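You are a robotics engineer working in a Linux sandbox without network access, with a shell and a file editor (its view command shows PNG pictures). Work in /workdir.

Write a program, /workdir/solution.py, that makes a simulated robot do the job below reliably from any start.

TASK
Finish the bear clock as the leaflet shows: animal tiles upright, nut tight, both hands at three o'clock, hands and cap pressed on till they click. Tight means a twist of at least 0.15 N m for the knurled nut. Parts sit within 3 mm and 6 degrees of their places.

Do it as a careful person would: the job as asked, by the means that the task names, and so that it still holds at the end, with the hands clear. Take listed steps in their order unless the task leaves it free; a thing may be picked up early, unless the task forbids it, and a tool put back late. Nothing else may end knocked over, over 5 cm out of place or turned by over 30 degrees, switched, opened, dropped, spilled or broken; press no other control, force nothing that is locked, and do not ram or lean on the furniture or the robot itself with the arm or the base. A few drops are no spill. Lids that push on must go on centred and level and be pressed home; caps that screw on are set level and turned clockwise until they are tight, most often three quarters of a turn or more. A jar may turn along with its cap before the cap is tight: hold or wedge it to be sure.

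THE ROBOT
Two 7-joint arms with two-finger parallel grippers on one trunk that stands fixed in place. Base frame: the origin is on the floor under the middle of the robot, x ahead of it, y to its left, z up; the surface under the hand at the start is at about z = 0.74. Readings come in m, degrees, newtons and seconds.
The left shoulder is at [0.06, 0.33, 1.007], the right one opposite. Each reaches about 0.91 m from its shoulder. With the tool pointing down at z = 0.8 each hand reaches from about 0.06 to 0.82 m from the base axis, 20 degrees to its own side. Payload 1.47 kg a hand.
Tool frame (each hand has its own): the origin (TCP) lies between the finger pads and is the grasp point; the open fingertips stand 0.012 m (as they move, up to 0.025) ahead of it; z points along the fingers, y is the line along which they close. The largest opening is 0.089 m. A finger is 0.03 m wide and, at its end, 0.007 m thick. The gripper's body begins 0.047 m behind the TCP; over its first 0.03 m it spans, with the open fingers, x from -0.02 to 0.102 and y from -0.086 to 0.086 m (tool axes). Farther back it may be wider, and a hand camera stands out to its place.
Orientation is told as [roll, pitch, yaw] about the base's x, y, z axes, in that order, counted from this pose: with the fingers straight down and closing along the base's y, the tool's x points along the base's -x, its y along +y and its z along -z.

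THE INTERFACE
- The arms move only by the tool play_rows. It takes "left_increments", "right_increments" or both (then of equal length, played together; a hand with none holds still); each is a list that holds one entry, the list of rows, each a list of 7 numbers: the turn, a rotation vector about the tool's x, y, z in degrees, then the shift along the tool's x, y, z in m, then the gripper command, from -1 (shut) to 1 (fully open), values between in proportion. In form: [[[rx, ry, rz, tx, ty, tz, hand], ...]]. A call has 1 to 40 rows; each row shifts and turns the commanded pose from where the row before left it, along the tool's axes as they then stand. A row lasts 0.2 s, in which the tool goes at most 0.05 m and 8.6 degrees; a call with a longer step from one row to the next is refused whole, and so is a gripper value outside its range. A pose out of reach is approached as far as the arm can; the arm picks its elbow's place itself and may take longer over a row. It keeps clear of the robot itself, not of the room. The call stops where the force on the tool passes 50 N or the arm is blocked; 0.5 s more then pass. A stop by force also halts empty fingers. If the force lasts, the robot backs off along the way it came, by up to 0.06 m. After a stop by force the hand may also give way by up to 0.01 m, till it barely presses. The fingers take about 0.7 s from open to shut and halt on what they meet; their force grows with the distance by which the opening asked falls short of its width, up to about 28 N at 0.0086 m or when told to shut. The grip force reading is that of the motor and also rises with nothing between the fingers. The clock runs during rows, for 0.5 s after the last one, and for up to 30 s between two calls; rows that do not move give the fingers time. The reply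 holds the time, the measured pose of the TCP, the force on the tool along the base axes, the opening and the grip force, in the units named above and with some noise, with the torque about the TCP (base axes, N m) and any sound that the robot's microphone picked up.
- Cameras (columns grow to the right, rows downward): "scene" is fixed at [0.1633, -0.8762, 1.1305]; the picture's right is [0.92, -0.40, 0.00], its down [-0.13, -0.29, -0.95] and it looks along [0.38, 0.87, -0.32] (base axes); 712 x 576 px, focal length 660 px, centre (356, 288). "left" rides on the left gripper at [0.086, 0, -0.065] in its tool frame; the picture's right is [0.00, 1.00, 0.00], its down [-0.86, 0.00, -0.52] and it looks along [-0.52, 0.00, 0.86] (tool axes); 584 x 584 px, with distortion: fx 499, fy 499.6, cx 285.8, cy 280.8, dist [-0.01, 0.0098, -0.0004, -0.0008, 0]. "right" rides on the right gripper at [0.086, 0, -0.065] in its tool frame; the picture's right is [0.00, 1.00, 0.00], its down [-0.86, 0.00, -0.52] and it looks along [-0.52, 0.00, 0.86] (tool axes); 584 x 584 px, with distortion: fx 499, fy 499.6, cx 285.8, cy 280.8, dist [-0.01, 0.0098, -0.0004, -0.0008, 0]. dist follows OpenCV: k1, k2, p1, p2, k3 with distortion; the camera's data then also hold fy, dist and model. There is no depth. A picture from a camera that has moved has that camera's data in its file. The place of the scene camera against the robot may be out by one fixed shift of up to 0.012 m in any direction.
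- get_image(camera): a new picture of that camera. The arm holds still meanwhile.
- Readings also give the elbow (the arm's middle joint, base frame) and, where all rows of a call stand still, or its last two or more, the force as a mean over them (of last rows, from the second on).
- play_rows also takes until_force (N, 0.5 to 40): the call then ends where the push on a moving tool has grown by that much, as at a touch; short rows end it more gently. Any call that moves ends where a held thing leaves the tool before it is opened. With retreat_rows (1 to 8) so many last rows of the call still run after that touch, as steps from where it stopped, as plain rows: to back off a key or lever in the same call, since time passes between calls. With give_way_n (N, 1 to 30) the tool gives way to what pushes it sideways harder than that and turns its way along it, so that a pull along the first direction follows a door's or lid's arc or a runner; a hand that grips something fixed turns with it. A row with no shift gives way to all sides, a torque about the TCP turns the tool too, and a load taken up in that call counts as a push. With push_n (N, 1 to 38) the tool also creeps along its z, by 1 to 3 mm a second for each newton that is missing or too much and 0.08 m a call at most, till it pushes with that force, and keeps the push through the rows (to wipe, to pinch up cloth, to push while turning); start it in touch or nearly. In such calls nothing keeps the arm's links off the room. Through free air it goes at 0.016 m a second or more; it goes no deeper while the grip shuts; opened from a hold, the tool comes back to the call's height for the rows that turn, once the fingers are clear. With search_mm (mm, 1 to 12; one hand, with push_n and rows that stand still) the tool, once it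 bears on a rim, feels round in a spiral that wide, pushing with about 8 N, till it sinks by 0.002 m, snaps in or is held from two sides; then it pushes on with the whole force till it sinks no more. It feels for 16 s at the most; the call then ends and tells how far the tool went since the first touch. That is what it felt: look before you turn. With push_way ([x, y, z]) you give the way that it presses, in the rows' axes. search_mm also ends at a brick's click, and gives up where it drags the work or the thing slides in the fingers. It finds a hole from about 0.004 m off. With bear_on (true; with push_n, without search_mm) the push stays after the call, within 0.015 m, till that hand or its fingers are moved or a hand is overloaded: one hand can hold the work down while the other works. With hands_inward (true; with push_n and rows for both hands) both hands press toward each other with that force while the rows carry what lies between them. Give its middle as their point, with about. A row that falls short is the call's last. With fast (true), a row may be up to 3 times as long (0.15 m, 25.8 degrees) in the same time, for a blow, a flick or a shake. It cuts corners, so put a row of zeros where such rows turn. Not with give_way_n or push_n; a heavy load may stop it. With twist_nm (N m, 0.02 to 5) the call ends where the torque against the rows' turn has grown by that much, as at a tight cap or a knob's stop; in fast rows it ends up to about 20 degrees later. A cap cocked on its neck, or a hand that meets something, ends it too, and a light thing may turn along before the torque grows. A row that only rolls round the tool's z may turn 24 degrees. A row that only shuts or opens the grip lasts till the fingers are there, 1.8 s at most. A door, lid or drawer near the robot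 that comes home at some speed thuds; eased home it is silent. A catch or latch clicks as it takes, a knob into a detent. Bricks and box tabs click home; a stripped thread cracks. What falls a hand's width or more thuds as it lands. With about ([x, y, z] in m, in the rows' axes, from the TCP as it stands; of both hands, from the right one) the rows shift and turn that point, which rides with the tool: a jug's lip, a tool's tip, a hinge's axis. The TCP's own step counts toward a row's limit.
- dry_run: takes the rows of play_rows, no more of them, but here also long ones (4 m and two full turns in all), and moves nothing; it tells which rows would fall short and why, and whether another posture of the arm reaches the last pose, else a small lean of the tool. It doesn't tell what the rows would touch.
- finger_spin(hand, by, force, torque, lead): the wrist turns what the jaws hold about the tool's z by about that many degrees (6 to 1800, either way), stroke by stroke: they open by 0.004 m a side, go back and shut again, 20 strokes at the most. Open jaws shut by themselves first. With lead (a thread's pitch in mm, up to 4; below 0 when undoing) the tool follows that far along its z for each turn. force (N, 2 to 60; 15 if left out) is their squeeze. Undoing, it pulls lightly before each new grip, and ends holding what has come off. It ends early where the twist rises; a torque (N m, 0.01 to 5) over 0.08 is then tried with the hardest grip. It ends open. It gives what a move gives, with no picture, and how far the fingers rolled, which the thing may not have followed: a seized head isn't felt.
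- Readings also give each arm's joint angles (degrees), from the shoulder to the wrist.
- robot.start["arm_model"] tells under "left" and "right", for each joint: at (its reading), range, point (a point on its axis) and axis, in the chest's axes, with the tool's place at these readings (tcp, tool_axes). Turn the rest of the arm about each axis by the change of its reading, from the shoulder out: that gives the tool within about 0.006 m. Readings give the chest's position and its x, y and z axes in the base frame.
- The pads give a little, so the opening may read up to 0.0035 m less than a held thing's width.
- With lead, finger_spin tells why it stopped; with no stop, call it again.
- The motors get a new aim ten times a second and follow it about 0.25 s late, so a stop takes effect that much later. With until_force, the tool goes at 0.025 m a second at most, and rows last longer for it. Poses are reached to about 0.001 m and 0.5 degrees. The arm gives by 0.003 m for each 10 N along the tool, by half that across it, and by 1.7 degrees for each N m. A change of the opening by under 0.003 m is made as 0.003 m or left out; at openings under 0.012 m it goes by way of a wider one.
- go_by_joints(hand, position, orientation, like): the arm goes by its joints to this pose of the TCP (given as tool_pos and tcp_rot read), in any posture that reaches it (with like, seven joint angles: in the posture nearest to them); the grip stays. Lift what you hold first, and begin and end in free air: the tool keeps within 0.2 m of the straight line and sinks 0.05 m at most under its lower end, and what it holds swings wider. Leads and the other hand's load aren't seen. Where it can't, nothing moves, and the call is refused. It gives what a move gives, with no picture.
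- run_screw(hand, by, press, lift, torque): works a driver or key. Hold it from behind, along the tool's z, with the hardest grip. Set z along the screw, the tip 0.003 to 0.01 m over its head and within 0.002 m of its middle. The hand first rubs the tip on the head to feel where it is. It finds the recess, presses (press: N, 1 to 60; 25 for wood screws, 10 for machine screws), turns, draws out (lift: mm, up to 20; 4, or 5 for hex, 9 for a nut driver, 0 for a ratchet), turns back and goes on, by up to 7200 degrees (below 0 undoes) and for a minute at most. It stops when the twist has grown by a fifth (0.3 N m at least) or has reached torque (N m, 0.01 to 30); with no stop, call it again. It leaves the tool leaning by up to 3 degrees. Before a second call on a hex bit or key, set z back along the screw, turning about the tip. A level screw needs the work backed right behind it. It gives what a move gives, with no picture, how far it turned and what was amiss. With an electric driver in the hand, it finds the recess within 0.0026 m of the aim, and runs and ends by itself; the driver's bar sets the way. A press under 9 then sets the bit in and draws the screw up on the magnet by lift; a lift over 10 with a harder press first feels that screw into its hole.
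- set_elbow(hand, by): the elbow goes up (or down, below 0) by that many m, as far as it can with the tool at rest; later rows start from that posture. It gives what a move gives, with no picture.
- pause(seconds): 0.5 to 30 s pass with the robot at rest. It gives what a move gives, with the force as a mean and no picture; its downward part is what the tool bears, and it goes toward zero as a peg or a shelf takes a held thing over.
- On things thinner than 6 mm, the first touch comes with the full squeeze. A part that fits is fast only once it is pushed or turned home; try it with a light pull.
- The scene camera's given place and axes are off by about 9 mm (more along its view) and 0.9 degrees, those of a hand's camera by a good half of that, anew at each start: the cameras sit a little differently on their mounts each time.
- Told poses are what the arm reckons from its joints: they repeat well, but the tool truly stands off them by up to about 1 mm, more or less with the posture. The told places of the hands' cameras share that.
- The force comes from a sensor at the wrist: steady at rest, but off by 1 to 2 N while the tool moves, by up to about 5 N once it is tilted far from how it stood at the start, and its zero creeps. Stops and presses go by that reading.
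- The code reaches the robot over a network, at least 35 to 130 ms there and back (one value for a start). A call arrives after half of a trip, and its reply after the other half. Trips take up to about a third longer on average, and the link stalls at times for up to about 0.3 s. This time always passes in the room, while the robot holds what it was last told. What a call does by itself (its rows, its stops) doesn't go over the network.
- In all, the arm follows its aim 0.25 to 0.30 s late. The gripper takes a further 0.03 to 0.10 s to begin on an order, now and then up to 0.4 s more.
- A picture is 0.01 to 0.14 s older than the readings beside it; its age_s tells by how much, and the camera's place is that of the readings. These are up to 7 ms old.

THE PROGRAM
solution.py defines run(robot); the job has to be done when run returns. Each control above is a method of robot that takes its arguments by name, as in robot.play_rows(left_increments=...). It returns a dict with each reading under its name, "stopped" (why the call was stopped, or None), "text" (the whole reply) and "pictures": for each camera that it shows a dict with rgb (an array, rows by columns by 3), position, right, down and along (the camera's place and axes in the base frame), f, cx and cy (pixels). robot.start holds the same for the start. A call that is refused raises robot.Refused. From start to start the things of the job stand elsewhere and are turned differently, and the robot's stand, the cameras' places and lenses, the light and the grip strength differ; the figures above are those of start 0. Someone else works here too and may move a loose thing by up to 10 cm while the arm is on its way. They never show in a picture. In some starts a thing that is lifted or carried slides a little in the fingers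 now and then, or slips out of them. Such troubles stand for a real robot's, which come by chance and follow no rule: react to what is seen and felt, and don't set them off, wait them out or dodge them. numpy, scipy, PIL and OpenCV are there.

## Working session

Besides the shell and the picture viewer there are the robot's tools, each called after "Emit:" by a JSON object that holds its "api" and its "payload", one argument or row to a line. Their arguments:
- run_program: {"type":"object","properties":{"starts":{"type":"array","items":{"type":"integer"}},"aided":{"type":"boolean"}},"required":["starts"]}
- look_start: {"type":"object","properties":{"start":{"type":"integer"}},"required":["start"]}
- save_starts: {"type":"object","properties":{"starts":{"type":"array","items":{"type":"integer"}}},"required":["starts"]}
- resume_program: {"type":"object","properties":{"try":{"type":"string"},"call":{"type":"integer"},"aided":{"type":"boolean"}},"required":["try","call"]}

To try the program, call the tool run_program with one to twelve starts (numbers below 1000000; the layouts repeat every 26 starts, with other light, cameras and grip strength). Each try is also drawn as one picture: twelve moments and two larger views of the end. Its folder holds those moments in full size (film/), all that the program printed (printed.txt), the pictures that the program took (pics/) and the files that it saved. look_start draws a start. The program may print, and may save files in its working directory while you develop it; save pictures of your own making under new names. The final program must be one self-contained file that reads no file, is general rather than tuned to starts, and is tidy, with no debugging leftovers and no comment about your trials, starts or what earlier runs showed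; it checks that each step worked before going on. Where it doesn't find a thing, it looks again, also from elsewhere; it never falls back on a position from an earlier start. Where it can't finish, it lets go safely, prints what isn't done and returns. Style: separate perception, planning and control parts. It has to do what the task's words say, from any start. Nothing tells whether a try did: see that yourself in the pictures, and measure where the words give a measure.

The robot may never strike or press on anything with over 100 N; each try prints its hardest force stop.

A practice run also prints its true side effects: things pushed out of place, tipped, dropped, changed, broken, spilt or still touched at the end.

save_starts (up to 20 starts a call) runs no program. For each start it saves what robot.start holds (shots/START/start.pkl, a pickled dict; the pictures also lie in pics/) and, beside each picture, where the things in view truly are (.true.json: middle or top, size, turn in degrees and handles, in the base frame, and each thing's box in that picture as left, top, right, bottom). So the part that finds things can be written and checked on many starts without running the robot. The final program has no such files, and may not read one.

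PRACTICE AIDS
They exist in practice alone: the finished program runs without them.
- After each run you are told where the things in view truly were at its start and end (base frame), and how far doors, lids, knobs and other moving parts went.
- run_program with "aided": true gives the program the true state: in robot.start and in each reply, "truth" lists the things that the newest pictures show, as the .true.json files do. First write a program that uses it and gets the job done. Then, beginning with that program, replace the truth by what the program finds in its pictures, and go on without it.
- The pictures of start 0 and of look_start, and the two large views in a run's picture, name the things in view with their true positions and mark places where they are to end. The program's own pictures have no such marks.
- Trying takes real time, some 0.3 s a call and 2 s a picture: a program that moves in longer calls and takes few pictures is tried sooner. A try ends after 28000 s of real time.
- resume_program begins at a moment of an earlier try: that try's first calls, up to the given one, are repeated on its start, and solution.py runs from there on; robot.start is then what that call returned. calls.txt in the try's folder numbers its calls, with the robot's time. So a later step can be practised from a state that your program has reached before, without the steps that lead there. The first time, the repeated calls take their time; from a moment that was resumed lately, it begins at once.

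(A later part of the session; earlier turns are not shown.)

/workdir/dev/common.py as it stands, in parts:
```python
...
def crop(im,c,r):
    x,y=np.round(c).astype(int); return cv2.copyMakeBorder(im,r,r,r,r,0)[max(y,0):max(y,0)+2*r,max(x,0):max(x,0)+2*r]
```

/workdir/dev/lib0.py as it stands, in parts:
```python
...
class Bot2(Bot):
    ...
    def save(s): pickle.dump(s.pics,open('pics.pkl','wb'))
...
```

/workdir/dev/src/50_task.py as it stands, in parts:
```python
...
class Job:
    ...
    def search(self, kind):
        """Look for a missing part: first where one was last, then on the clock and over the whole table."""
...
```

Emit:
{"api": "run_program", "payload": {
  "starts": [1024,1025,1026,1027,1028,1029,1030,1031,1032,1033,1034,1035]
}}

```text
start 1024: the program ran to its end; ended at 601 s after 316 calls; force stops 0; side effects: none; picture: runs/035_start1024/film.png
truly, at the start (base frame, m): cow hour tile middle [0.447, 0.192, 0.747], turned 107.0 degrees; flower tile middle [0.555, -0.22, 0.747], turned 75.0 degrees; flower tile middle [0.574, 0.231, 0.747], turned -125.0 degrees; hen hour tile middle [0.438, -0.215, 0.747], turned -32.0 degrees; flower tile middle [0.666, 0.275, 0.747], turned 73.0 degrees; piglet hour tile middle [0.612, -0.135, 0.747], turned -31.0 degrees; flower tile middle [0.588, 0.382, 0.747], turned 170.0 degrees; flower tile middle [0.649, -0.193, 0.747], turned -49.0 degrees; panda hour tile middle [0.862, 0.26, 0.747], turned 43.0 degrees; flower tile middle [0.757, -0.132, 0.747], turned -70.0 degrees; flower tile middle [0.8, 0.327, 0.747], turned -16.0 degrees; flower tile middle [0.717, -0.21, 0.747], turned 39.0 degrees; rosette middle [0.443, 0.289, 0.744], turned 29.0 degrees; knurled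 nut middle [0.748, 0.534, 0.746], turned -163.0 degrees; short clock hand middle [0.584, -0.323, 0.745], turned -122.0 degrees; long clock hand middle [0.748, -0.349, 0.745], turned 177.0 degrees
truly, at the end (base frame, m): cow hour tile middle [0.633, -0.046, 0.772], turned -90.0 degrees; flower tile middle [0.581, -0.033, 0.772], turned 90.0 degrees; flower tile middle [0.542, 0.111, 0.772], turned -90.0 degrees; hen hour tile middle [0.738, 0.059, 0.772], turned -90.0 degrees; flower tile middle [0.581, 0.149, 0.772], turned 89.0 degrees; piglet hour tile middle [0.528, 0.059, 0.772], turned -90.0 degrees; flower tile middle [0.724, 0.111, 0.772], turned -180.0 degrees; flower tile middle [0.686, -0.033, 0.772], turned 0.0 degrees; panda hour tile middle [0.633, 0.163, 0.772], turned -90.0 degrees; flower tile middle [0.724, 0.006, 0.772], turned -91.0 degrees; flower tile middle [0.685, 0.15, 0.772], turned -1.0 degrees; flower tile middle [0.543, 0.007, 0.772], turned 90.0 degrees; rosette middle [0.633, 0.058, 0.774], turned 0.0 degrees; knurled nut middle [0.633, 0.058, 0.785], turned 129.0 degrees; short clock hand middle [0.633, 0.037, 0.797], turned -90.0 degrees; long clock hand middle [0.666, 0.059, 0.808], turned -89.0 degrees
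pink flower tile: it no longer lies as it did
The clock is finished.

start 1025: the program ran to its end; ended at 567 s after 282 calls; force stops 0; side effects: none; picture: runs/035_start1025/film.png
truly, at the start (base frame, m): cow hour tile middle [0.471, 0.229, 0.747], turned -100.0 degrees; flower tile middle [0.521, -0.174, 0.747], turned 103.0 degrees; flower tile middle [0.437, 0.307, 0.747], turned 100.0 degrees; hen hour tile middle [0.527, -0.259, 0.747], turned -179.0 degrees; flower tile middle [0.634, 0.238, 0.747], turned -95.0 degrees; piglet hour tile middle [0.557, -0.12, 0.747], turned -56.0 degrees; flower tile middle [0.616, 0.378, 0.747], turned 71.0 degrees; flower tile middle [0.633, -0.179, 0.747], turned 13.0 degrees; panda hour tile middle [0.687, 0.26, 0.747], turned -8.0 degrees; flower tile middle [0.64, -0.128, 0.747], turned -109.0 degrees; flower tile middle [0.609, 0.302, 0.747], turned -63.0 degrees; flower tile middle [0.724, -0.202, 0.747], turned -98.0 degrees; rosette middle [0.544, 0.383, 0.744], turned 5.0 degrees; knurled nut middle [0.552, 0.506, 0.746], turned -102.0 degrees; short clock hand middle [0.528, -0.366, 0.745], turned 151.0 degrees; long clock hand middle [0.706, -0.306, 0.745], turned -103.0 degrees
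truly, at the end (base frame, m): cow hour tile middle [0.583, -0.046, 0.772], turned -90.0 degrees; flower tile middle [0.531, -0.032, 0.772], turned 90.0 degrees; flower tile middle [0.493, 0.112, 0.772], turned 90.0 degrees; hen hour tile middle [0.688, 0.059, 0.772], turned -90.0 degrees; flower tile middle [0.531, 0.15, 0.772], turned -90.0 degrees; piglet hour tile middle [0.478, 0.06, 0.772], turned -90.0 degrees; flower tile middle [0.675, 0.111, 0.772], turned 90.0 degrees; flower tile middle [0.636, -0.032, 0.772], turned -1.0 degrees; panda hour tile middle [0.583, 0.164, 0.772], turned -90.0 degrees; flower tile middle [0.675, 0.006, 0.772], turned -91.0 degrees; flower tile middle [0.637, 0.15, 0.772], turned -90.0 degrees; flower tile middle [0.493, 0.006, 0.772], turned -91.0 degrees; rosette middle [0.583, 0.059, 0.774], turned -45.0 degrees; knurled nut middle [0.584, 0.059, 0.785], turned 179.0 degrees; short clock hand middle [0.584, 0.038, 0.797], turned -90.0 degrees; long clock hand middle [0.617, 0.059, 0.808], turned -90.0 degrees
The clock is finished.

start 1026: the program ran to its end; ended at 645 s after 308 calls; force stops 0; side effects: none; picture: runs/035_start1026/film.png
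truly, at the start (base frame, m): cow hour tile middle [0.578, 0.252, 0.747], turned 148.0 degrees; flower tile middle [0.464, -0.093, 0.747], turned -64.0 degrees; flower tile middle [0.414, 0.23, 0.747], turned 56.0 degrees; hen hour tile middle [0.555, -0.116, 0.747], turned -84.0 degrees; flower tile middle [0.741, 0.227, 0.747], turned 96.0 degrees; piglet hour tile middle [0.607, -0.155, 0.747], turned 27.0 degrees; flower tile middle [0.517, 0.397, 0.747], turned -89.0 degrees; flower tile middle [0.625, -0.228, 0.747], turned -69.0 degrees; panda hour tile middle [0.632, 0.264, 0.747], turned -109.0 degrees; flower tile middle [0.691, -0.138, 0.747], turned 59.0 degrees; flower tile middle [0.732, 0.294, 0.747], turned 1.0 degrees; flower tile middle [0.756, -0.231, 0.747], turned -80.0 degrees; rosette middle [0.895, 0.361, 0.744], turned 95.0 degrees; knurled nut middle [0.607, 0.507, 0.746], turned -71.0 degrees; short clock hand middle [0.556, -0.209, 0.745], turned 11.0 degrees; long clock hand middle [0.601, -0.407, 0.745], turned -158.0 degrees
truly, at the end (base frame, m): cow hour tile middle [0.632, -0.048, 0.772], turned -90.0 degrees; flower tile middle [0.58, -0.035, 0.772], turned -90.0 degrees; flower tile middle [0.541, 0.109, 0.772], turned 90.0 degrees; hen hour tile middle [0.736, 0.056, 0.772], turned -90.0 degrees; flower tile middle [0.579, 0.148, 0.772], turned 90.0 degrees; piglet hour tile middle [0.526, 0.056, 0.772], turned -90.0 degrees; flower tile middle [0.723, 0.109, 0.772], turned -90.0 degrees; flower tile middle [0.684, -0.034, 0.772], turned -90.0 degrees; panda hour tile middle [0.632, 0.161, 0.772], turned -90.0 degrees; flower tile middle [0.723, 0.004, 0.772], turned 90.0 degrees; flower tile middle [0.684, 0.147, 0.772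], turned 0.0 degrees; flower tile middle [0.54, 0.003, 0.772], turned -90.0 degrees; rosette middle [0.631, 0.057, 0.774], turned 45.0 degrees; knurled nut middle [0.631, 0.056, 0.785], turned -146.0 degrees; short clock hand middle [0.631, 0.035, 0.797], turned -90.0 degrees; long clock hand middle [0.664, 0.057, 0.808], turned -89.0 degrees
The clock is finished.

start 1027: the program ran to its end; ended at 672 s after 335 calls; force stops 0; side effects: none; picture: runs/035_start1027/film.png
truly, at the start (base frame, m): cow hour tile middle [0.598, 0.085, 0.747], turned 148.0 degrees; flower tile middle [0.554, -0.258, 0.747], turned 89.0 degrees; flower tile middle [0.508, 0.138, 0.747], turned -44.0 degrees; hen hour tile middle [0.616, -0.321, 0.747], turned -57.0 degrees; flower tile middle [0.725, 0.077, 0.747], turned -83.0 degrees; piglet hour tile middle [0.761, -0.276, 0.747], turned -97.0 degrees; flower tile middle [0.598, 0.186, 0.747], turned -142.0 degrees; flower tile middle [0.553, -0.394, 0.747], turned -108.0 degrees; panda hour tile middle [0.672, 0.143, 0.747], turned -96.0 degrees; flower tile middle [0.814, -0.267, 0.747], turned 117.0 degrees; flower tile middle [0.703, 0.234, 0.747], turned -158.0 degrees; flower tile middle [0.789, -0.373, 0.747], turned -104.0 degrees; rosette middle [0.509, 0.259, 0.744], turned -154.0 degrees; knurled nut middle [0.692, 0.366, 0.746], turned 87.0 degrees; short clock hand middle [0.705, -0.375, 0.745], turned -155.0 degrees; long clock hand middle [0.634, -0.447, 0.745], turned 136.0 degrees
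truly, at the end (base frame, m): cow hour tile middle [0.683, -0.197, 0.772], turned -90.0 degrees; flower tile middle [0.63, -0.183, 0.772], turned 90.0 degrees; flower tile middle [0.592, -0.039, 0.772], turned -90.0 degrees; hen hour tile middle [0.788, -0.092, 0.772], turned -90.0 degrees; flower tile middle [0.63, -0.001, 0.772], turned -91.0 degrees; piglet hour tile middle [0.578, -0.092, 0.772], turned -90.0 degrees; flower tile middle [0.773, -0.039, 0.772], turned -180.0 degrees; flower tile middle [0.735, -0.183, 0.772], turned -90.0 degrees; panda hour tile middle [0.683, 0.013, 0.772], turned -90.0 degrees; flower tile middle [0.774, -0.144, 0.772], turned 90.0 degrees; flower tile middle [0.736, 0.0, 0.772], turned -180.0 degrees; flower tile middle [0.592, -0.144, 0.772], turned -90.0 degrees; rosette middle [0.683, -0.092, 0.774], turned -180.0 degrees; knurled nut middle [0.683, -0.092, 0.785], turned 4.0 degrees; short clock hand middle [0.683, -0.113, 0.797], turned -90.0 degrees; long clock hand middle [0.716, -0.092, 0.808], turned -89.0 degrees
The clock is finished.

start 1028: the program ran to its end; ended at 589 s after 300 calls; force stops 0; side effects: none; picture: runs/035_start1028/film.png
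truly, at the start (base frame, m): cow hour tile middle [0.482, 0.13, 0.747], turned -75.0 degrees; flower tile middle [0.439, -0.08, 0.747], turned -41.0 degrees; flower tile middle [0.453, 0.24, 0.747], turned -63.0 degrees; hen hour tile middle [0.484, -0.255, 0.747], turned -160.0 degrees; flower tile middle [0.568, 0.161, 0.747], turned 151.0 degrees; piglet hour tile middle [0.544, -0.231, 0.747], turned -80.0 degrees; flower tile middle [0.613, 0.25, 0.747], turned 168.0 degrees; flower tile middle [0.634, -0.276, 0.747], turned -68.0 degrees; panda hour tile middle [0.639, 0.154, 0.747], turned -161.0 degrees; flower tile middle [0.686, -0.212, 0.747], turned -22.0 degrees; flower tile middle [0.725, 0.149, 0.747], turned -88.0 degrees; flower tile middle [0.747, -0.3, 0.747], turned 179.0 degrees; rosette middle [0.628, 0.401, 0.744], turned 8.0 degrees; knurled nut middle [0.703, 0.283, 0.746], turned -33.0 degrees; short clock hand middle [0.489, -0.39, 0.745], turned -71.0 degrees; long clock hand middle [0.562, -0.384, 0.745], turned 127.0 degrees
truly, at the end (base frame, m): cow hour tile middle [0.634, -0.146, 0.772], turned -90.0 degrees; flower tile middle [0.581, -0.132, 0.772], turned -90.0 degrees; flower tile middle [0.542, 0.011, 0.772], turned -91.0 degrees; hen hour tile middle [0.739, -0.041, 0.772], turned -90.0 degrees; flower tile middle [0.581, 0.05, 0.772], turned 180.0 degrees; piglet hour tile middle [0.529, -0.041, 0.772], turned -90.0 degrees; flower tile middle [0.543, -0.094, 0.772], turned 180.0 degrees; flower tile middle [0.686, -0.132, 0.772], turned -90.0 degrees; panda hour tile middle [0.634, 0.064, 0.772], turned -90.0 degrees; flower tile middle [0.724, -0.094, 0.772], turned 0.0 degrees; flower tile middle [0.686, 0.049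, 0.772], turned -90.0 degrees; flower tile middle [0.724, 0.011, 0.772], turned 180.0 degrees; rosette middle [0.634, -0.041, 0.774], turned -45.0 degrees; knurled nut middle [0.633, -0.041, 0.785], turned -85.0 degrees; short clock hand middle [0.633, -0.062, 0.797], turned -90.0 degrees; long clock hand middle [0.666, -0.042, 0.808], turned -91.0 degrees
green flower tile: it no longer lies as it did
The clock is finished.

start 1029: the program ran to its end; ended at 578 s after 282 calls; force stops 0; side effects: none; picture: runs/035_start1029/film.png
truly, at the start (base frame, m): cow hour tile middle [0.425, 0.147, 0.747], turned -59.0 degrees; flower tile middle [0.457, -0.091, 0.747], turned -119.0 degrees; flower tile middle [0.431, 0.277, 0.747], turned -176.0 degrees; hen hour tile middle [0.465, -0.157, 0.747], turned 149.0 degrees; flower tile middle [0.641, 0.296, 0.747], turned -108.0 degrees; piglet hour tile middle [0.749, -0.117, 0.747], turned -94.0 degrees; flower tile middle [0.559, 0.325, 0.747], turned -98.0 degrees; flower tile middle [0.567, -0.154, 0.747], turned -107.0 degrees; panda hour tile middle [0.567, 0.261, 0.747], turned -17.0 degrees; flower tile middle [0.69, -0.159, 0.747], turned -38.0 degrees; flower tile middle [0.769, 0.239, 0.747], turned -112.0 degrees; flower tile middle [0.764, -0.286, 0.747], turned 115.0 degrees; rosette middle [0.752, 0.482, 0.744], turned -21.0 degrees; knurled nut middle [0.597, 0.441, 0.746], turned -85.0 degrees; short clock hand middle [0.529, -0.263, 0.745], turned 58.0 degrees; long clock hand middle [0.711, -0.288, 0.745], turned 9.0 degrees
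truly, at the end (base frame, m): cow hour tile middle [0.631, -0.046, 0.772], turned -90.0 degrees; flower tile middle [0.579, -0.032, 0.772], turned -91.0 degrees; flower tile middle [0.541, 0.112, 0.772], turned 180.0 degrees; hen hour tile middle [0.736, 0.059, 0.772], turned -90.0 degrees; flower tile middle [0.579, 0.15, 0.772], turned -90.0 degrees; piglet hour tile middle [0.527, 0.059, 0.772], turned -90.0 degrees; flower tile middle [0.541, 0.007, 0.772], turned -90.0 degrees; flower tile middle [0.684, -0.033, 0.772], turned -90.0 degrees; panda hour tile middle [0.631, 0.164, 0.772], turned -90.0 degrees; flower tile middle [0.722, 0.007, 0.772], turned 0.0 degrees; flower tile middle [0.684, 0.149, 0.772], turned -90.0 degrees; flower tile middle [0.723, 0.111, 0.772], turned -180.0 degrees; rosette middle [0.632, 0.059, 0.774], turned -46.0 degrees; knurled nut middle [0.631, 0.059, 0.785], turned -145.0 degrees; short clock hand middle [0.631, 0.038, 0.797], turned -90.0 degrees; long clock hand middle [0.664, 0.059, 0.808], turned -90.0 degrees
The clock is finished.

start 1030: the program ran to its end; ended at 655 s after 328 calls; force stops 0; side effects: none; picture: runs/035_start1030/film.png
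truly, at the start (base frame, m): cow hour tile middle [0.41, 0.136, 0.747], turned -144.0 degrees; flower tile middle [0.346, -0.055, 0.747], turned -129.0 degrees; flower tile middle [0.517, 0.39, 0.747], turned -166.0 degrees; hen hour tile middle [0.486, -0.132, 0.747], turned -32.0 degrees; flower tile middle [0.484, 0.249, 0.747], turned 28.0 degrees; piglet hour tile middle [0.636, -0.209, 0.747], turned 180.0 degrees; flower tile middle [0.584, 0.276, 0.747], turned -80.0 degrees; flower tile middle [0.582, -0.148, 0.747], turned 30.0 degrees; panda hour tile middle [0.641, 0.295, 0.747], turned -126.0 degrees; flower tile middle [0.687, -0.152, 0.747], turned 89.0 degrees; flower tile middle [0.73, 0.225, 0.747], turned 92.0 degrees; flower tile middle [0.789, -0.199, 0.747], turned -71.0 degrees; rosette middle [0.407, 0.29, 0.744], turned 85.0 degrees; knurled nut middle [0.631, 0.466, 0.746], turned -120.0 degrees; short clock hand middle [0.547, -0.424, 0.745], turned 4.0 degrees; long clock hand middle [0.719, -0.275, 0.745], turned 76.0 degrees
truly, at the end (base frame, m): cow hour tile middle [0.58, -0.044, 0.772], turned -91.0 degrees; flower tile middle [0.527, -0.03, 0.772], turned -90.0 degrees; flower tile middle [0.49, 0.114, 0.772], turned 180.0 degrees; hen hour tile middle [0.685, 0.061, 0.772], turned -90.0 degrees; flower tile middle [0.528, 0.152, 0.772], turned -1.0 degrees; piglet hour tile middle [0.475, 0.062, 0.772], turned -90.0 degrees; flower tile middle [0.489, 0.009, 0.772], turned -91.0 degrees; flower tile middle [0.632, -0.03, 0.772], turned 0.0 degrees; panda hour tile middle [0.581, 0.166, 0.772], turned -90.0 degrees; flower tile middle [0.671, 0.008, 0.772], turned 90.0 degrees; flower tile middle [0.633, 0.152, 0.772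], turned 89.0 degrees; flower tile middle [0.672, 0.113, 0.772], turned 0.0 degrees; rosette middle [0.58, 0.061, 0.774], turned 45.0 degrees; knurled nut middle [0.58, 0.061, 0.785], turned -175.0 degrees; short clock hand middle [0.58, 0.04, 0.797], turned -90.0 degrees; long clock hand middle [0.613, 0.061, 0.808], turned -90.0 degrees
rosette: it no longer lies as it did
rosette: it no longer lies as it did
The clock is finished.

start 1031: the program ran to its end; ended at 638 s after 333 calls; force stops 0; side effects: none; picture: runs/035_start1031/film.png
truly, at the start (base frame, m): cow hour tile middle [0.523, 0.169, 0.747], turned 8.0 degrees; flower tile middle [0.503, -0.248, 0.747], turned -93.0 degrees; flower tile middle [0.429, 0.241, 0.747], turned -159.0 degrees; hen hour tile middle [0.566, -0.368, 0.747], turned -111.0 degrees; flower tile middle [0.574, 0.132, 0.747], turned -95.0 degrees; piglet hour tile middle [0.642, -0.223, 0.747], turned -96.0 degrees; flower tile middle [0.565, 0.225, 0.747], turned 127.0 degrees; flower tile middle [0.667, -0.283, 0.747], turned -68.0 degrees; panda hour tile middle [0.623, 0.206, 0.747], turned -144.0 degrees; flower tile middle [0.784, -0.265, 0.747], turned -85.0 degrees; flower tile middle [0.711, 0.181, 0.747], turned -66.0 degrees; flower tile middle [0.888, -0.252, 0.747], turned 118.0 degrees; rosette middle [0.789, 0.401, 0.744], turned -162.0 degrees; knurled nut middle [0.559, 0.284, 0.746], turned 35.0 degrees; short clock hand middle [0.515, -0.466, 0.745], turned -172.0 degrees; long clock hand middle [0.691, -0.455, 0.745], turned 157.0 degrees
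truly, at the end (base frame, m): cow hour tile middle [0.634, -0.146, 0.772], turned -90.0 degrees; flower tile middle [0.58, -0.132, 0.772], turned -90.0 degrees; flower tile middle [0.543, 0.011, 0.772], turned -180.0 degrees; hen hour tile middle [0.738, -0.041, 0.772], turned -90.0 degrees; flower tile middle [0.581, 0.05, 0.772], turned -90.0 degrees; piglet hour tile middle [0.529, -0.041, 0.772], turned -89.0 degrees; flower tile middle [0.542, -0.094, 0.772], turned 89.0 degrees; flower tile middle [0.685, -0.132, 0.772], turned -90.0 degrees; panda hour tile middle [0.633, 0.064, 0.772], turned -90.0 degrees; flower tile middle [0.724, -0.094, 0.772], turned -90.0 degrees; flower tile middle [0.686, 0.05, 0.772], turned -90.0 degrees; flower tile middle [0.725, 0.011, 0.772], turned -180.0 degrees; rosette middle [0.633, -0.042, 0.774], turned 180.0 degrees; knurled nut middle [0.633, -0.041, 0.785], turned -24.0 degrees; short clock hand middle [0.633, -0.062, 0.797], turned -90.0 degrees; long clock hand middle [0.666, -0.041, 0.808], turned -89.0 degrees
rosette: the fingers closed to 0 mm
The clock is finished.

start 1032: the program ran to its end; ended at 638 s after 325 calls; force stops 0; side effects: none; picture: runs/035_start1032/film.png
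truly, at the start (base frame, m): cow hour tile middle [0.4, 0.1, 0.747], turned 111.0 degrees; flower tile middle [0.449, -0.105, 0.747], turned -132.0 degrees; flower tile middle [0.534, 0.232, 0.747], turned -71.0 degrees; hen hour tile middle [0.423, -0.297, 0.747], turned -122.0 degrees; flower tile middle [0.684, 0.143, 0.747], turned -75.0 degrees; piglet hour tile middle [0.591, -0.235, 0.747], turned -61.0 degrees; flower tile middle [0.622, 0.136, 0.747], turned -38.0 degrees; flower tile middle [0.662, -0.281, 0.747], turned -8.0 degrees; panda hour tile middle [0.754, 0.132, 0.747], turned 74.0 degrees; flower tile middle [0.655, -0.221, 0.747], turned -11.0 degrees; flower tile middle [0.722, 0.245, 0.747], turned 79.0 degrees; flower tile middle [0.758, -0.26, 0.747], turned -33.0 degrees; rosette middle [0.794, 0.356, 0.744], turned 145.0 degrees; knurled nut middle [0.65, 0.335, 0.746], turned 26.0 degrees; short clock hand middle [0.597, -0.33, 0.745], turned -78.0 degrees; long clock hand middle [0.633, -0.421, 0.745], turned 114.0 degrees
truly, at the end (base frame, m): cow hour tile middle [0.631, -0.146, 0.772], turned -90.0 degrees; flower tile middle [0.579, -0.132, 0.772], turned -90.0 degrees; flower tile middle [0.54, 0.012, 0.772], turned -90.0 degrees; hen hour tile middle [0.736, -0.041, 0.772], turned -90.0 degrees; flower tile middle [0.579, 0.05, 0.772], turned -90.0 degrees; piglet hour tile middle [0.527, -0.041, 0.772], turned -90.0 degrees; flower tile middle [0.54, -0.093, 0.772], turned -90.0 degrees; flower tile middle [0.683, -0.132, 0.772], turned 0.0 degrees; panda hour tile middle [0.631, 0.064, 0.772], turned -90.0 degrees; flower tile middle [0.722, -0.093, 0.772], turned 0.0 degrees; flower tile middle [0.684, 0.05, 0.772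], turned 90.0 degrees; flower tile middle [0.723, 0.012, 0.772], turned 0.0 degrees; rosette middle [0.632, -0.041, 0.774], turned 90.0 degrees; knurled nut middle [0.631, -0.041, 0.785], turned -19.0 degrees; short clock hand middle [0.631, -0.062, 0.797], turned -90.0 degrees; long clock hand middle [0.664, -0.04, 0.808], turned -88.0 degrees
panda tile: it no longer lies as it did
panda tile: it no longer lies as it did
long hand: it slipped out of the fingers
The clock is finished.

start 1033: the program ran to its end; ended at 859 s after 426 calls; force stops 0; side effects: none; picture: runs/035_start1033/film.png
truly, at the start (base frame, m): cow hour tile middle [0.651, 0.107, 0.747], turned -174.0 degrees; flower tile middle [0.545, -0.283, 0.747], turned -45.0 degrees; flower tile middle [0.603, 0.096, 0.747], turned -99.0 degrees; hen hour tile middle [0.535, -0.36, 0.747], turned 50.0 degrees; flower tile middle [0.787, 0.176, 0.747], turned -92.0 degrees; piglet hour tile middle [0.693, -0.276, 0.747], turned 101.0 degrees; flower tile middle [0.571, 0.156, 0.747], turned -72.0 degrees; flower tile middle [0.638, -0.349, 0.747], turned 86.0 degrees; panda hour tile middle [0.718, 0.176, 0.747], turned -139.0 degrees; flower tile middle [0.771, -0.266, 0.747], turned -49.0 degrees; flower tile middle [0.91, 0.206, 0.747], turned -148.0 degrees; flower tile middle [0.845, -0.332, 0.747], turned -68.0 degrees; rosette middle [0.506, 0.201, 0.744], turned -64.0 degrees; knurled nut middle [0.712, 0.325, 0.746], turned -134.0 degrees; short clock hand middle [0.481, -0.429, 0.745], turned -10.0 degrees; long clock hand middle [0.666, -0.477, 0.745], turned -40.0 degrees
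truly, at the end (base frame, m): cow hour tile middle [0.683, -0.196, 0.772], turned -90.0 degrees; flower tile middle [0.63, -0.183, 0.772], turned 0.0 degrees; flower tile middle [0.592, -0.039, 0.772], turned -90.0 degrees; hen hour tile middle [0.788, -0.092, 0.772], turned -90.0 degrees; flower tile middle [0.63, -0.001, 0.772], turned -90.0 degrees; piglet hour tile middle [0.578, -0.092, 0.772], turned -90.0 degrees; flower tile middle [0.591, -0.144, 0.772], turned -90.0 degrees; flower tile middle [0.735, -0.182, 0.772], turned 91.0 degrees; panda hour tile middle [0.683, 0.013, 0.772], turned -90.0 degrees; flower tile middle [0.773, -0.144, 0.772], turned 0.0 degrees; flower tile middle [0.735, -0.001, 0.772], turned 180.0 degrees; flower tile middle [0.774, -0.039, 0.772], turned -90.0 degrees; rosette middle [0.682, -0.091, 0.774], turned -90.0 degrees; knurled nut middle [0.683, -0.092, 0.785], turned 130.0 degrees; short clock hand middle [0.683, -0.113, 0.797], turned -90.0 degrees; long clock hand middle [0.716, -0.093, 0.808], turned -93.0 degrees
piglet tile: it has slid in the fingers
yellow flower tile: it has slid in the fingers
The clock is finished.

start 1034: the program ran to its end; ended at 716 s after 341 calls; force stops 0; side effects: none; picture: runs/035_start1034/film.png
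truly, at the start (base frame, m): cow hour tile middle [0.425, 0.11, 0.747], turned 0.0 degrees; flower tile middle [0.501, -0.223, 0.747], turned 76.0 degrees; flower tile middle [0.661, 0.247, 0.747], turned 128.0 degrees; hen hour tile middle [0.468, -0.317, 0.747], turned 84.0 degrees; flower tile middle [0.705, 0.134, 0.747], turned -106.0 degrees; piglet hour tile middle [0.561, -0.285, 0.747], turned -90.0 degrees; flower tile middle [0.681, 0.189, 0.747], turned 94.0 degrees; flower tile middle [0.589, -0.223, 0.747], turned -71.0 degrees; panda hour tile middle [0.746, 0.206, 0.747], turned 160.0 degrees; flower tile middle [0.69, -0.244, 0.747], turned 40.0 degrees; flower tile middle [0.827, 0.225, 0.747], turned 63.0 degrees; flower tile middle [0.682, -0.322, 0.747], turned 19.0 degrees; rosette middle [0.571, 0.252, 0.744], turned -7.0 degrees; knurled nut middle [0.538, 0.324, 0.746], turned 60.0 degrees; short clock hand middle [0.521, -0.386, 0.745], turned -7.0 degrees; long clock hand middle [0.65, -0.372, 0.745], turned -85.0 degrees
truly, at the end (base frame, m): cow hour tile middle [0.633, -0.146, 0.772], turned -90.0 degrees; flower tile middle [0.58, -0.132, 0.772], turned 90.0 degrees; flower tile middle [0.542, 0.011, 0.772], turned 90.0 degrees; hen hour tile middle [0.738, -0.041, 0.772], turned -90.0 degrees; flower tile middle [0.581, 0.049, 0.772], turned -90.0 degrees; piglet hour tile middle [0.528, -0.041, 0.772], turned -90.0 degrees; flower tile middle [0.724, 0.011, 0.772], turned 91.0 degrees; flower tile middle [0.685, -0.132, 0.772], turned -89.0 degrees; panda hour tile middle [0.633, 0.063, 0.772], turned -90.0 degrees; flower tile middle [0.724, -0.094, 0.772], turned 90.0 degrees; flower tile middle [0.685, 0.05, 0.772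], turned 0.0 degrees; flower tile middle [0.541, -0.094, 0.772], turned -1.0 degrees; rosette middle [0.632, -0.041, 0.774], turned -45.0 degrees; knurled nut middle [0.633, -0.041, 0.785], turned 8.0 degrees; short clock hand middle [0.633, -0.062, 0.797], turned -90.0 degrees; long clock hand middle [0.666, -0.041, 0.808], turned -90.0 degrees
blue flower tile: the fingers closed to 0 mm
The clock is finished.

start 1035: the program ran to its end; ended at 540 s after 278 calls; force stops 0; side effects: none; picture: runs/035_start1035/film.png
truly, at the start (base frame, m): cow hour tile middle [0.458, 0.129, 0.747], turned -62.0 degrees; flower tile middle [0.54, -0.194, 0.747], turned 142.0 degrees; flower tile middle [0.507, 0.235, 0.747], turned 61.0 degrees; hen hour tile middle [0.534, -0.257, 0.747], turned 144.0 degrees; flower tile middle [0.561, 0.214, 0.747], turned -80.0 degrees; piglet hour tile middle [0.628, -0.17, 0.747], turned 121.0 degrees; flower tile middle [0.623, 0.264, 0.747], turned 62.0 degrees; flower tile middle [0.596, -0.226, 0.747], turned -96.0 degrees; panda hour tile middle [0.711, 0.229, 0.747], turned -105.0 degrees; flower tile middle [0.755, -0.16, 0.747], turned -69.0 degrees; flower tile middle [0.593, 0.321, 0.747], turned 84.0 degrees; flower tile middle [0.778, -0.279, 0.747], turned -106.0 degrees; rosette middle [0.81, 0.239, 0.744], turned -40.0 degrees; knurled nut middle [0.491, 0.423, 0.746], turned -139.0 degrees; short clock hand middle [0.435, -0.288, 0.745], turned -37.0 degrees; long clock hand middle [0.567, -0.336, 0.745], turned 70.0 degrees
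truly, at the end (base frame, m): cow hour tile middle [0.633, -0.096, 0.772], turned -90.0 degrees; flower tile middle [0.58, -0.083, 0.772], turned 180.0 degrees; flower tile middle [0.542, 0.062, 0.772], turned 0.0 degrees; hen hour tile middle [0.738, 0.009, 0.772], turned -90.0 degrees; flower tile middle [0.58, 0.099, 0.772], turned -90.0 degrees; piglet hour tile middle [0.528, 0.009, 0.772], turned -90.0 degrees; flower tile middle [0.542, -0.045, 0.772], turned 0.0 degrees; flower tile middle [0.686, -0.083, 0.772], turned -90.0 degrees; panda hour tile middle [0.633, 0.113, 0.772], turned -90.0 degrees; flower tile middle [0.724, -0.043, 0.772], turned -90.0 degrees; flower tile middle [0.686, 0.099, 0.772], turned 90.0 degrees; flower tile middle [0.723, 0.062, 0.772], turned -90.0 degrees; rosette middle [0.632, 0.008, 0.774], turned -45.0 degrees; knurled nut middle [0.632, 0.008, 0.785], turned 156.0 degrees; short clock hand middle [0.632, -0.013, 0.797], turned -90.0 degrees; long clock hand middle [0.665, 0.008, 0.808], turned -90.0 degrees
The clock is finished.
```

```bash
cd /workdir && ls runs/035_start1024 runs/035_start1024/film; ls runs/035_start1024/pics | tail -8; tail -12 runs/035_start1024/calls.txt | cut -c1-260
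```

```text
runs/035_start1024:
calls.txt
film
film.png
pics
printed.txt
solution.py

runs/035_start1024/film:
00_0s.png
01_20s.png
02_41s.png
03_66s.png
04_86s.png
05_165s.png
06_283s.png
07_332s.png
08_392s.png
09_460s.png
10_538s.png
11_601s.png
332_left.json
332_left.png
337_left.json
337_left.png
344_left.json
344_left.png
348_left.json
348_left.png
305 587.3 s get_image
306 588.4 s play_rows
307 590.0 s play_rows
308 591.6 s play_rows
309 592.4 s play_rows
310 593.3 s play_rows
311 594.5 s play_rows
312 594.5 s get_image
313 595.8 s play_rows
314 598.3 s go_by_joints
315 598.4 s get_image
316 600.7 s go_by_joints
```

View /workdir/runs/035_start1033/film.png

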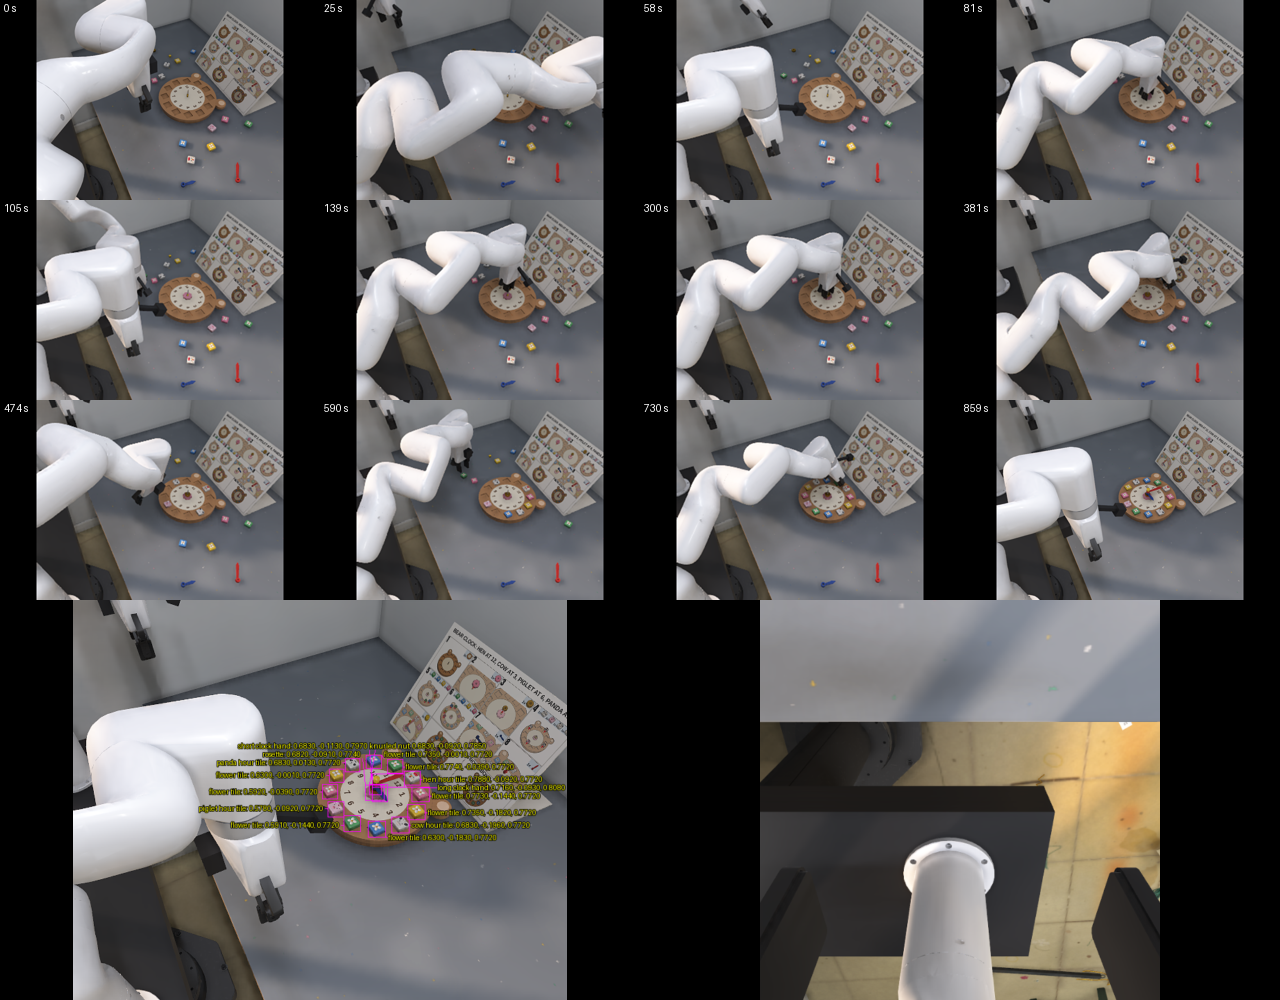

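```bash
cd /workdir && cat > dev/lastpics.py <<'E'
import sys,glob,re
from PIL import Image, ImageDraw
runs=sorted(glob.glob(f'runs/{sys.argv[1]}_start*'))
W=400
M=Image.new('RGB',(4*W,((len(runs)+3)//4)*W))
for i,r in enumerate(runs):
    p=sorted(glob.glob(r+'/pics/*.png'),key=lambda s:int(re.search(r'/(\d+)_[a-z]+\.png',s).group(1)))[-1]
    im=Image.open(p).convert('RGB').crop((52,40,532,520)).resize((W,W),Image.LANCZOS)
    ImageDraw.Draw(im).text((4,4),r.split('_')[-1],fill=(255,255,0))
    M.paste(im,((i%4)*W,(i//4)*W))
M.save('out/last.png')
E
python dev/lastpics.py 035
```

```text
(no output)
```

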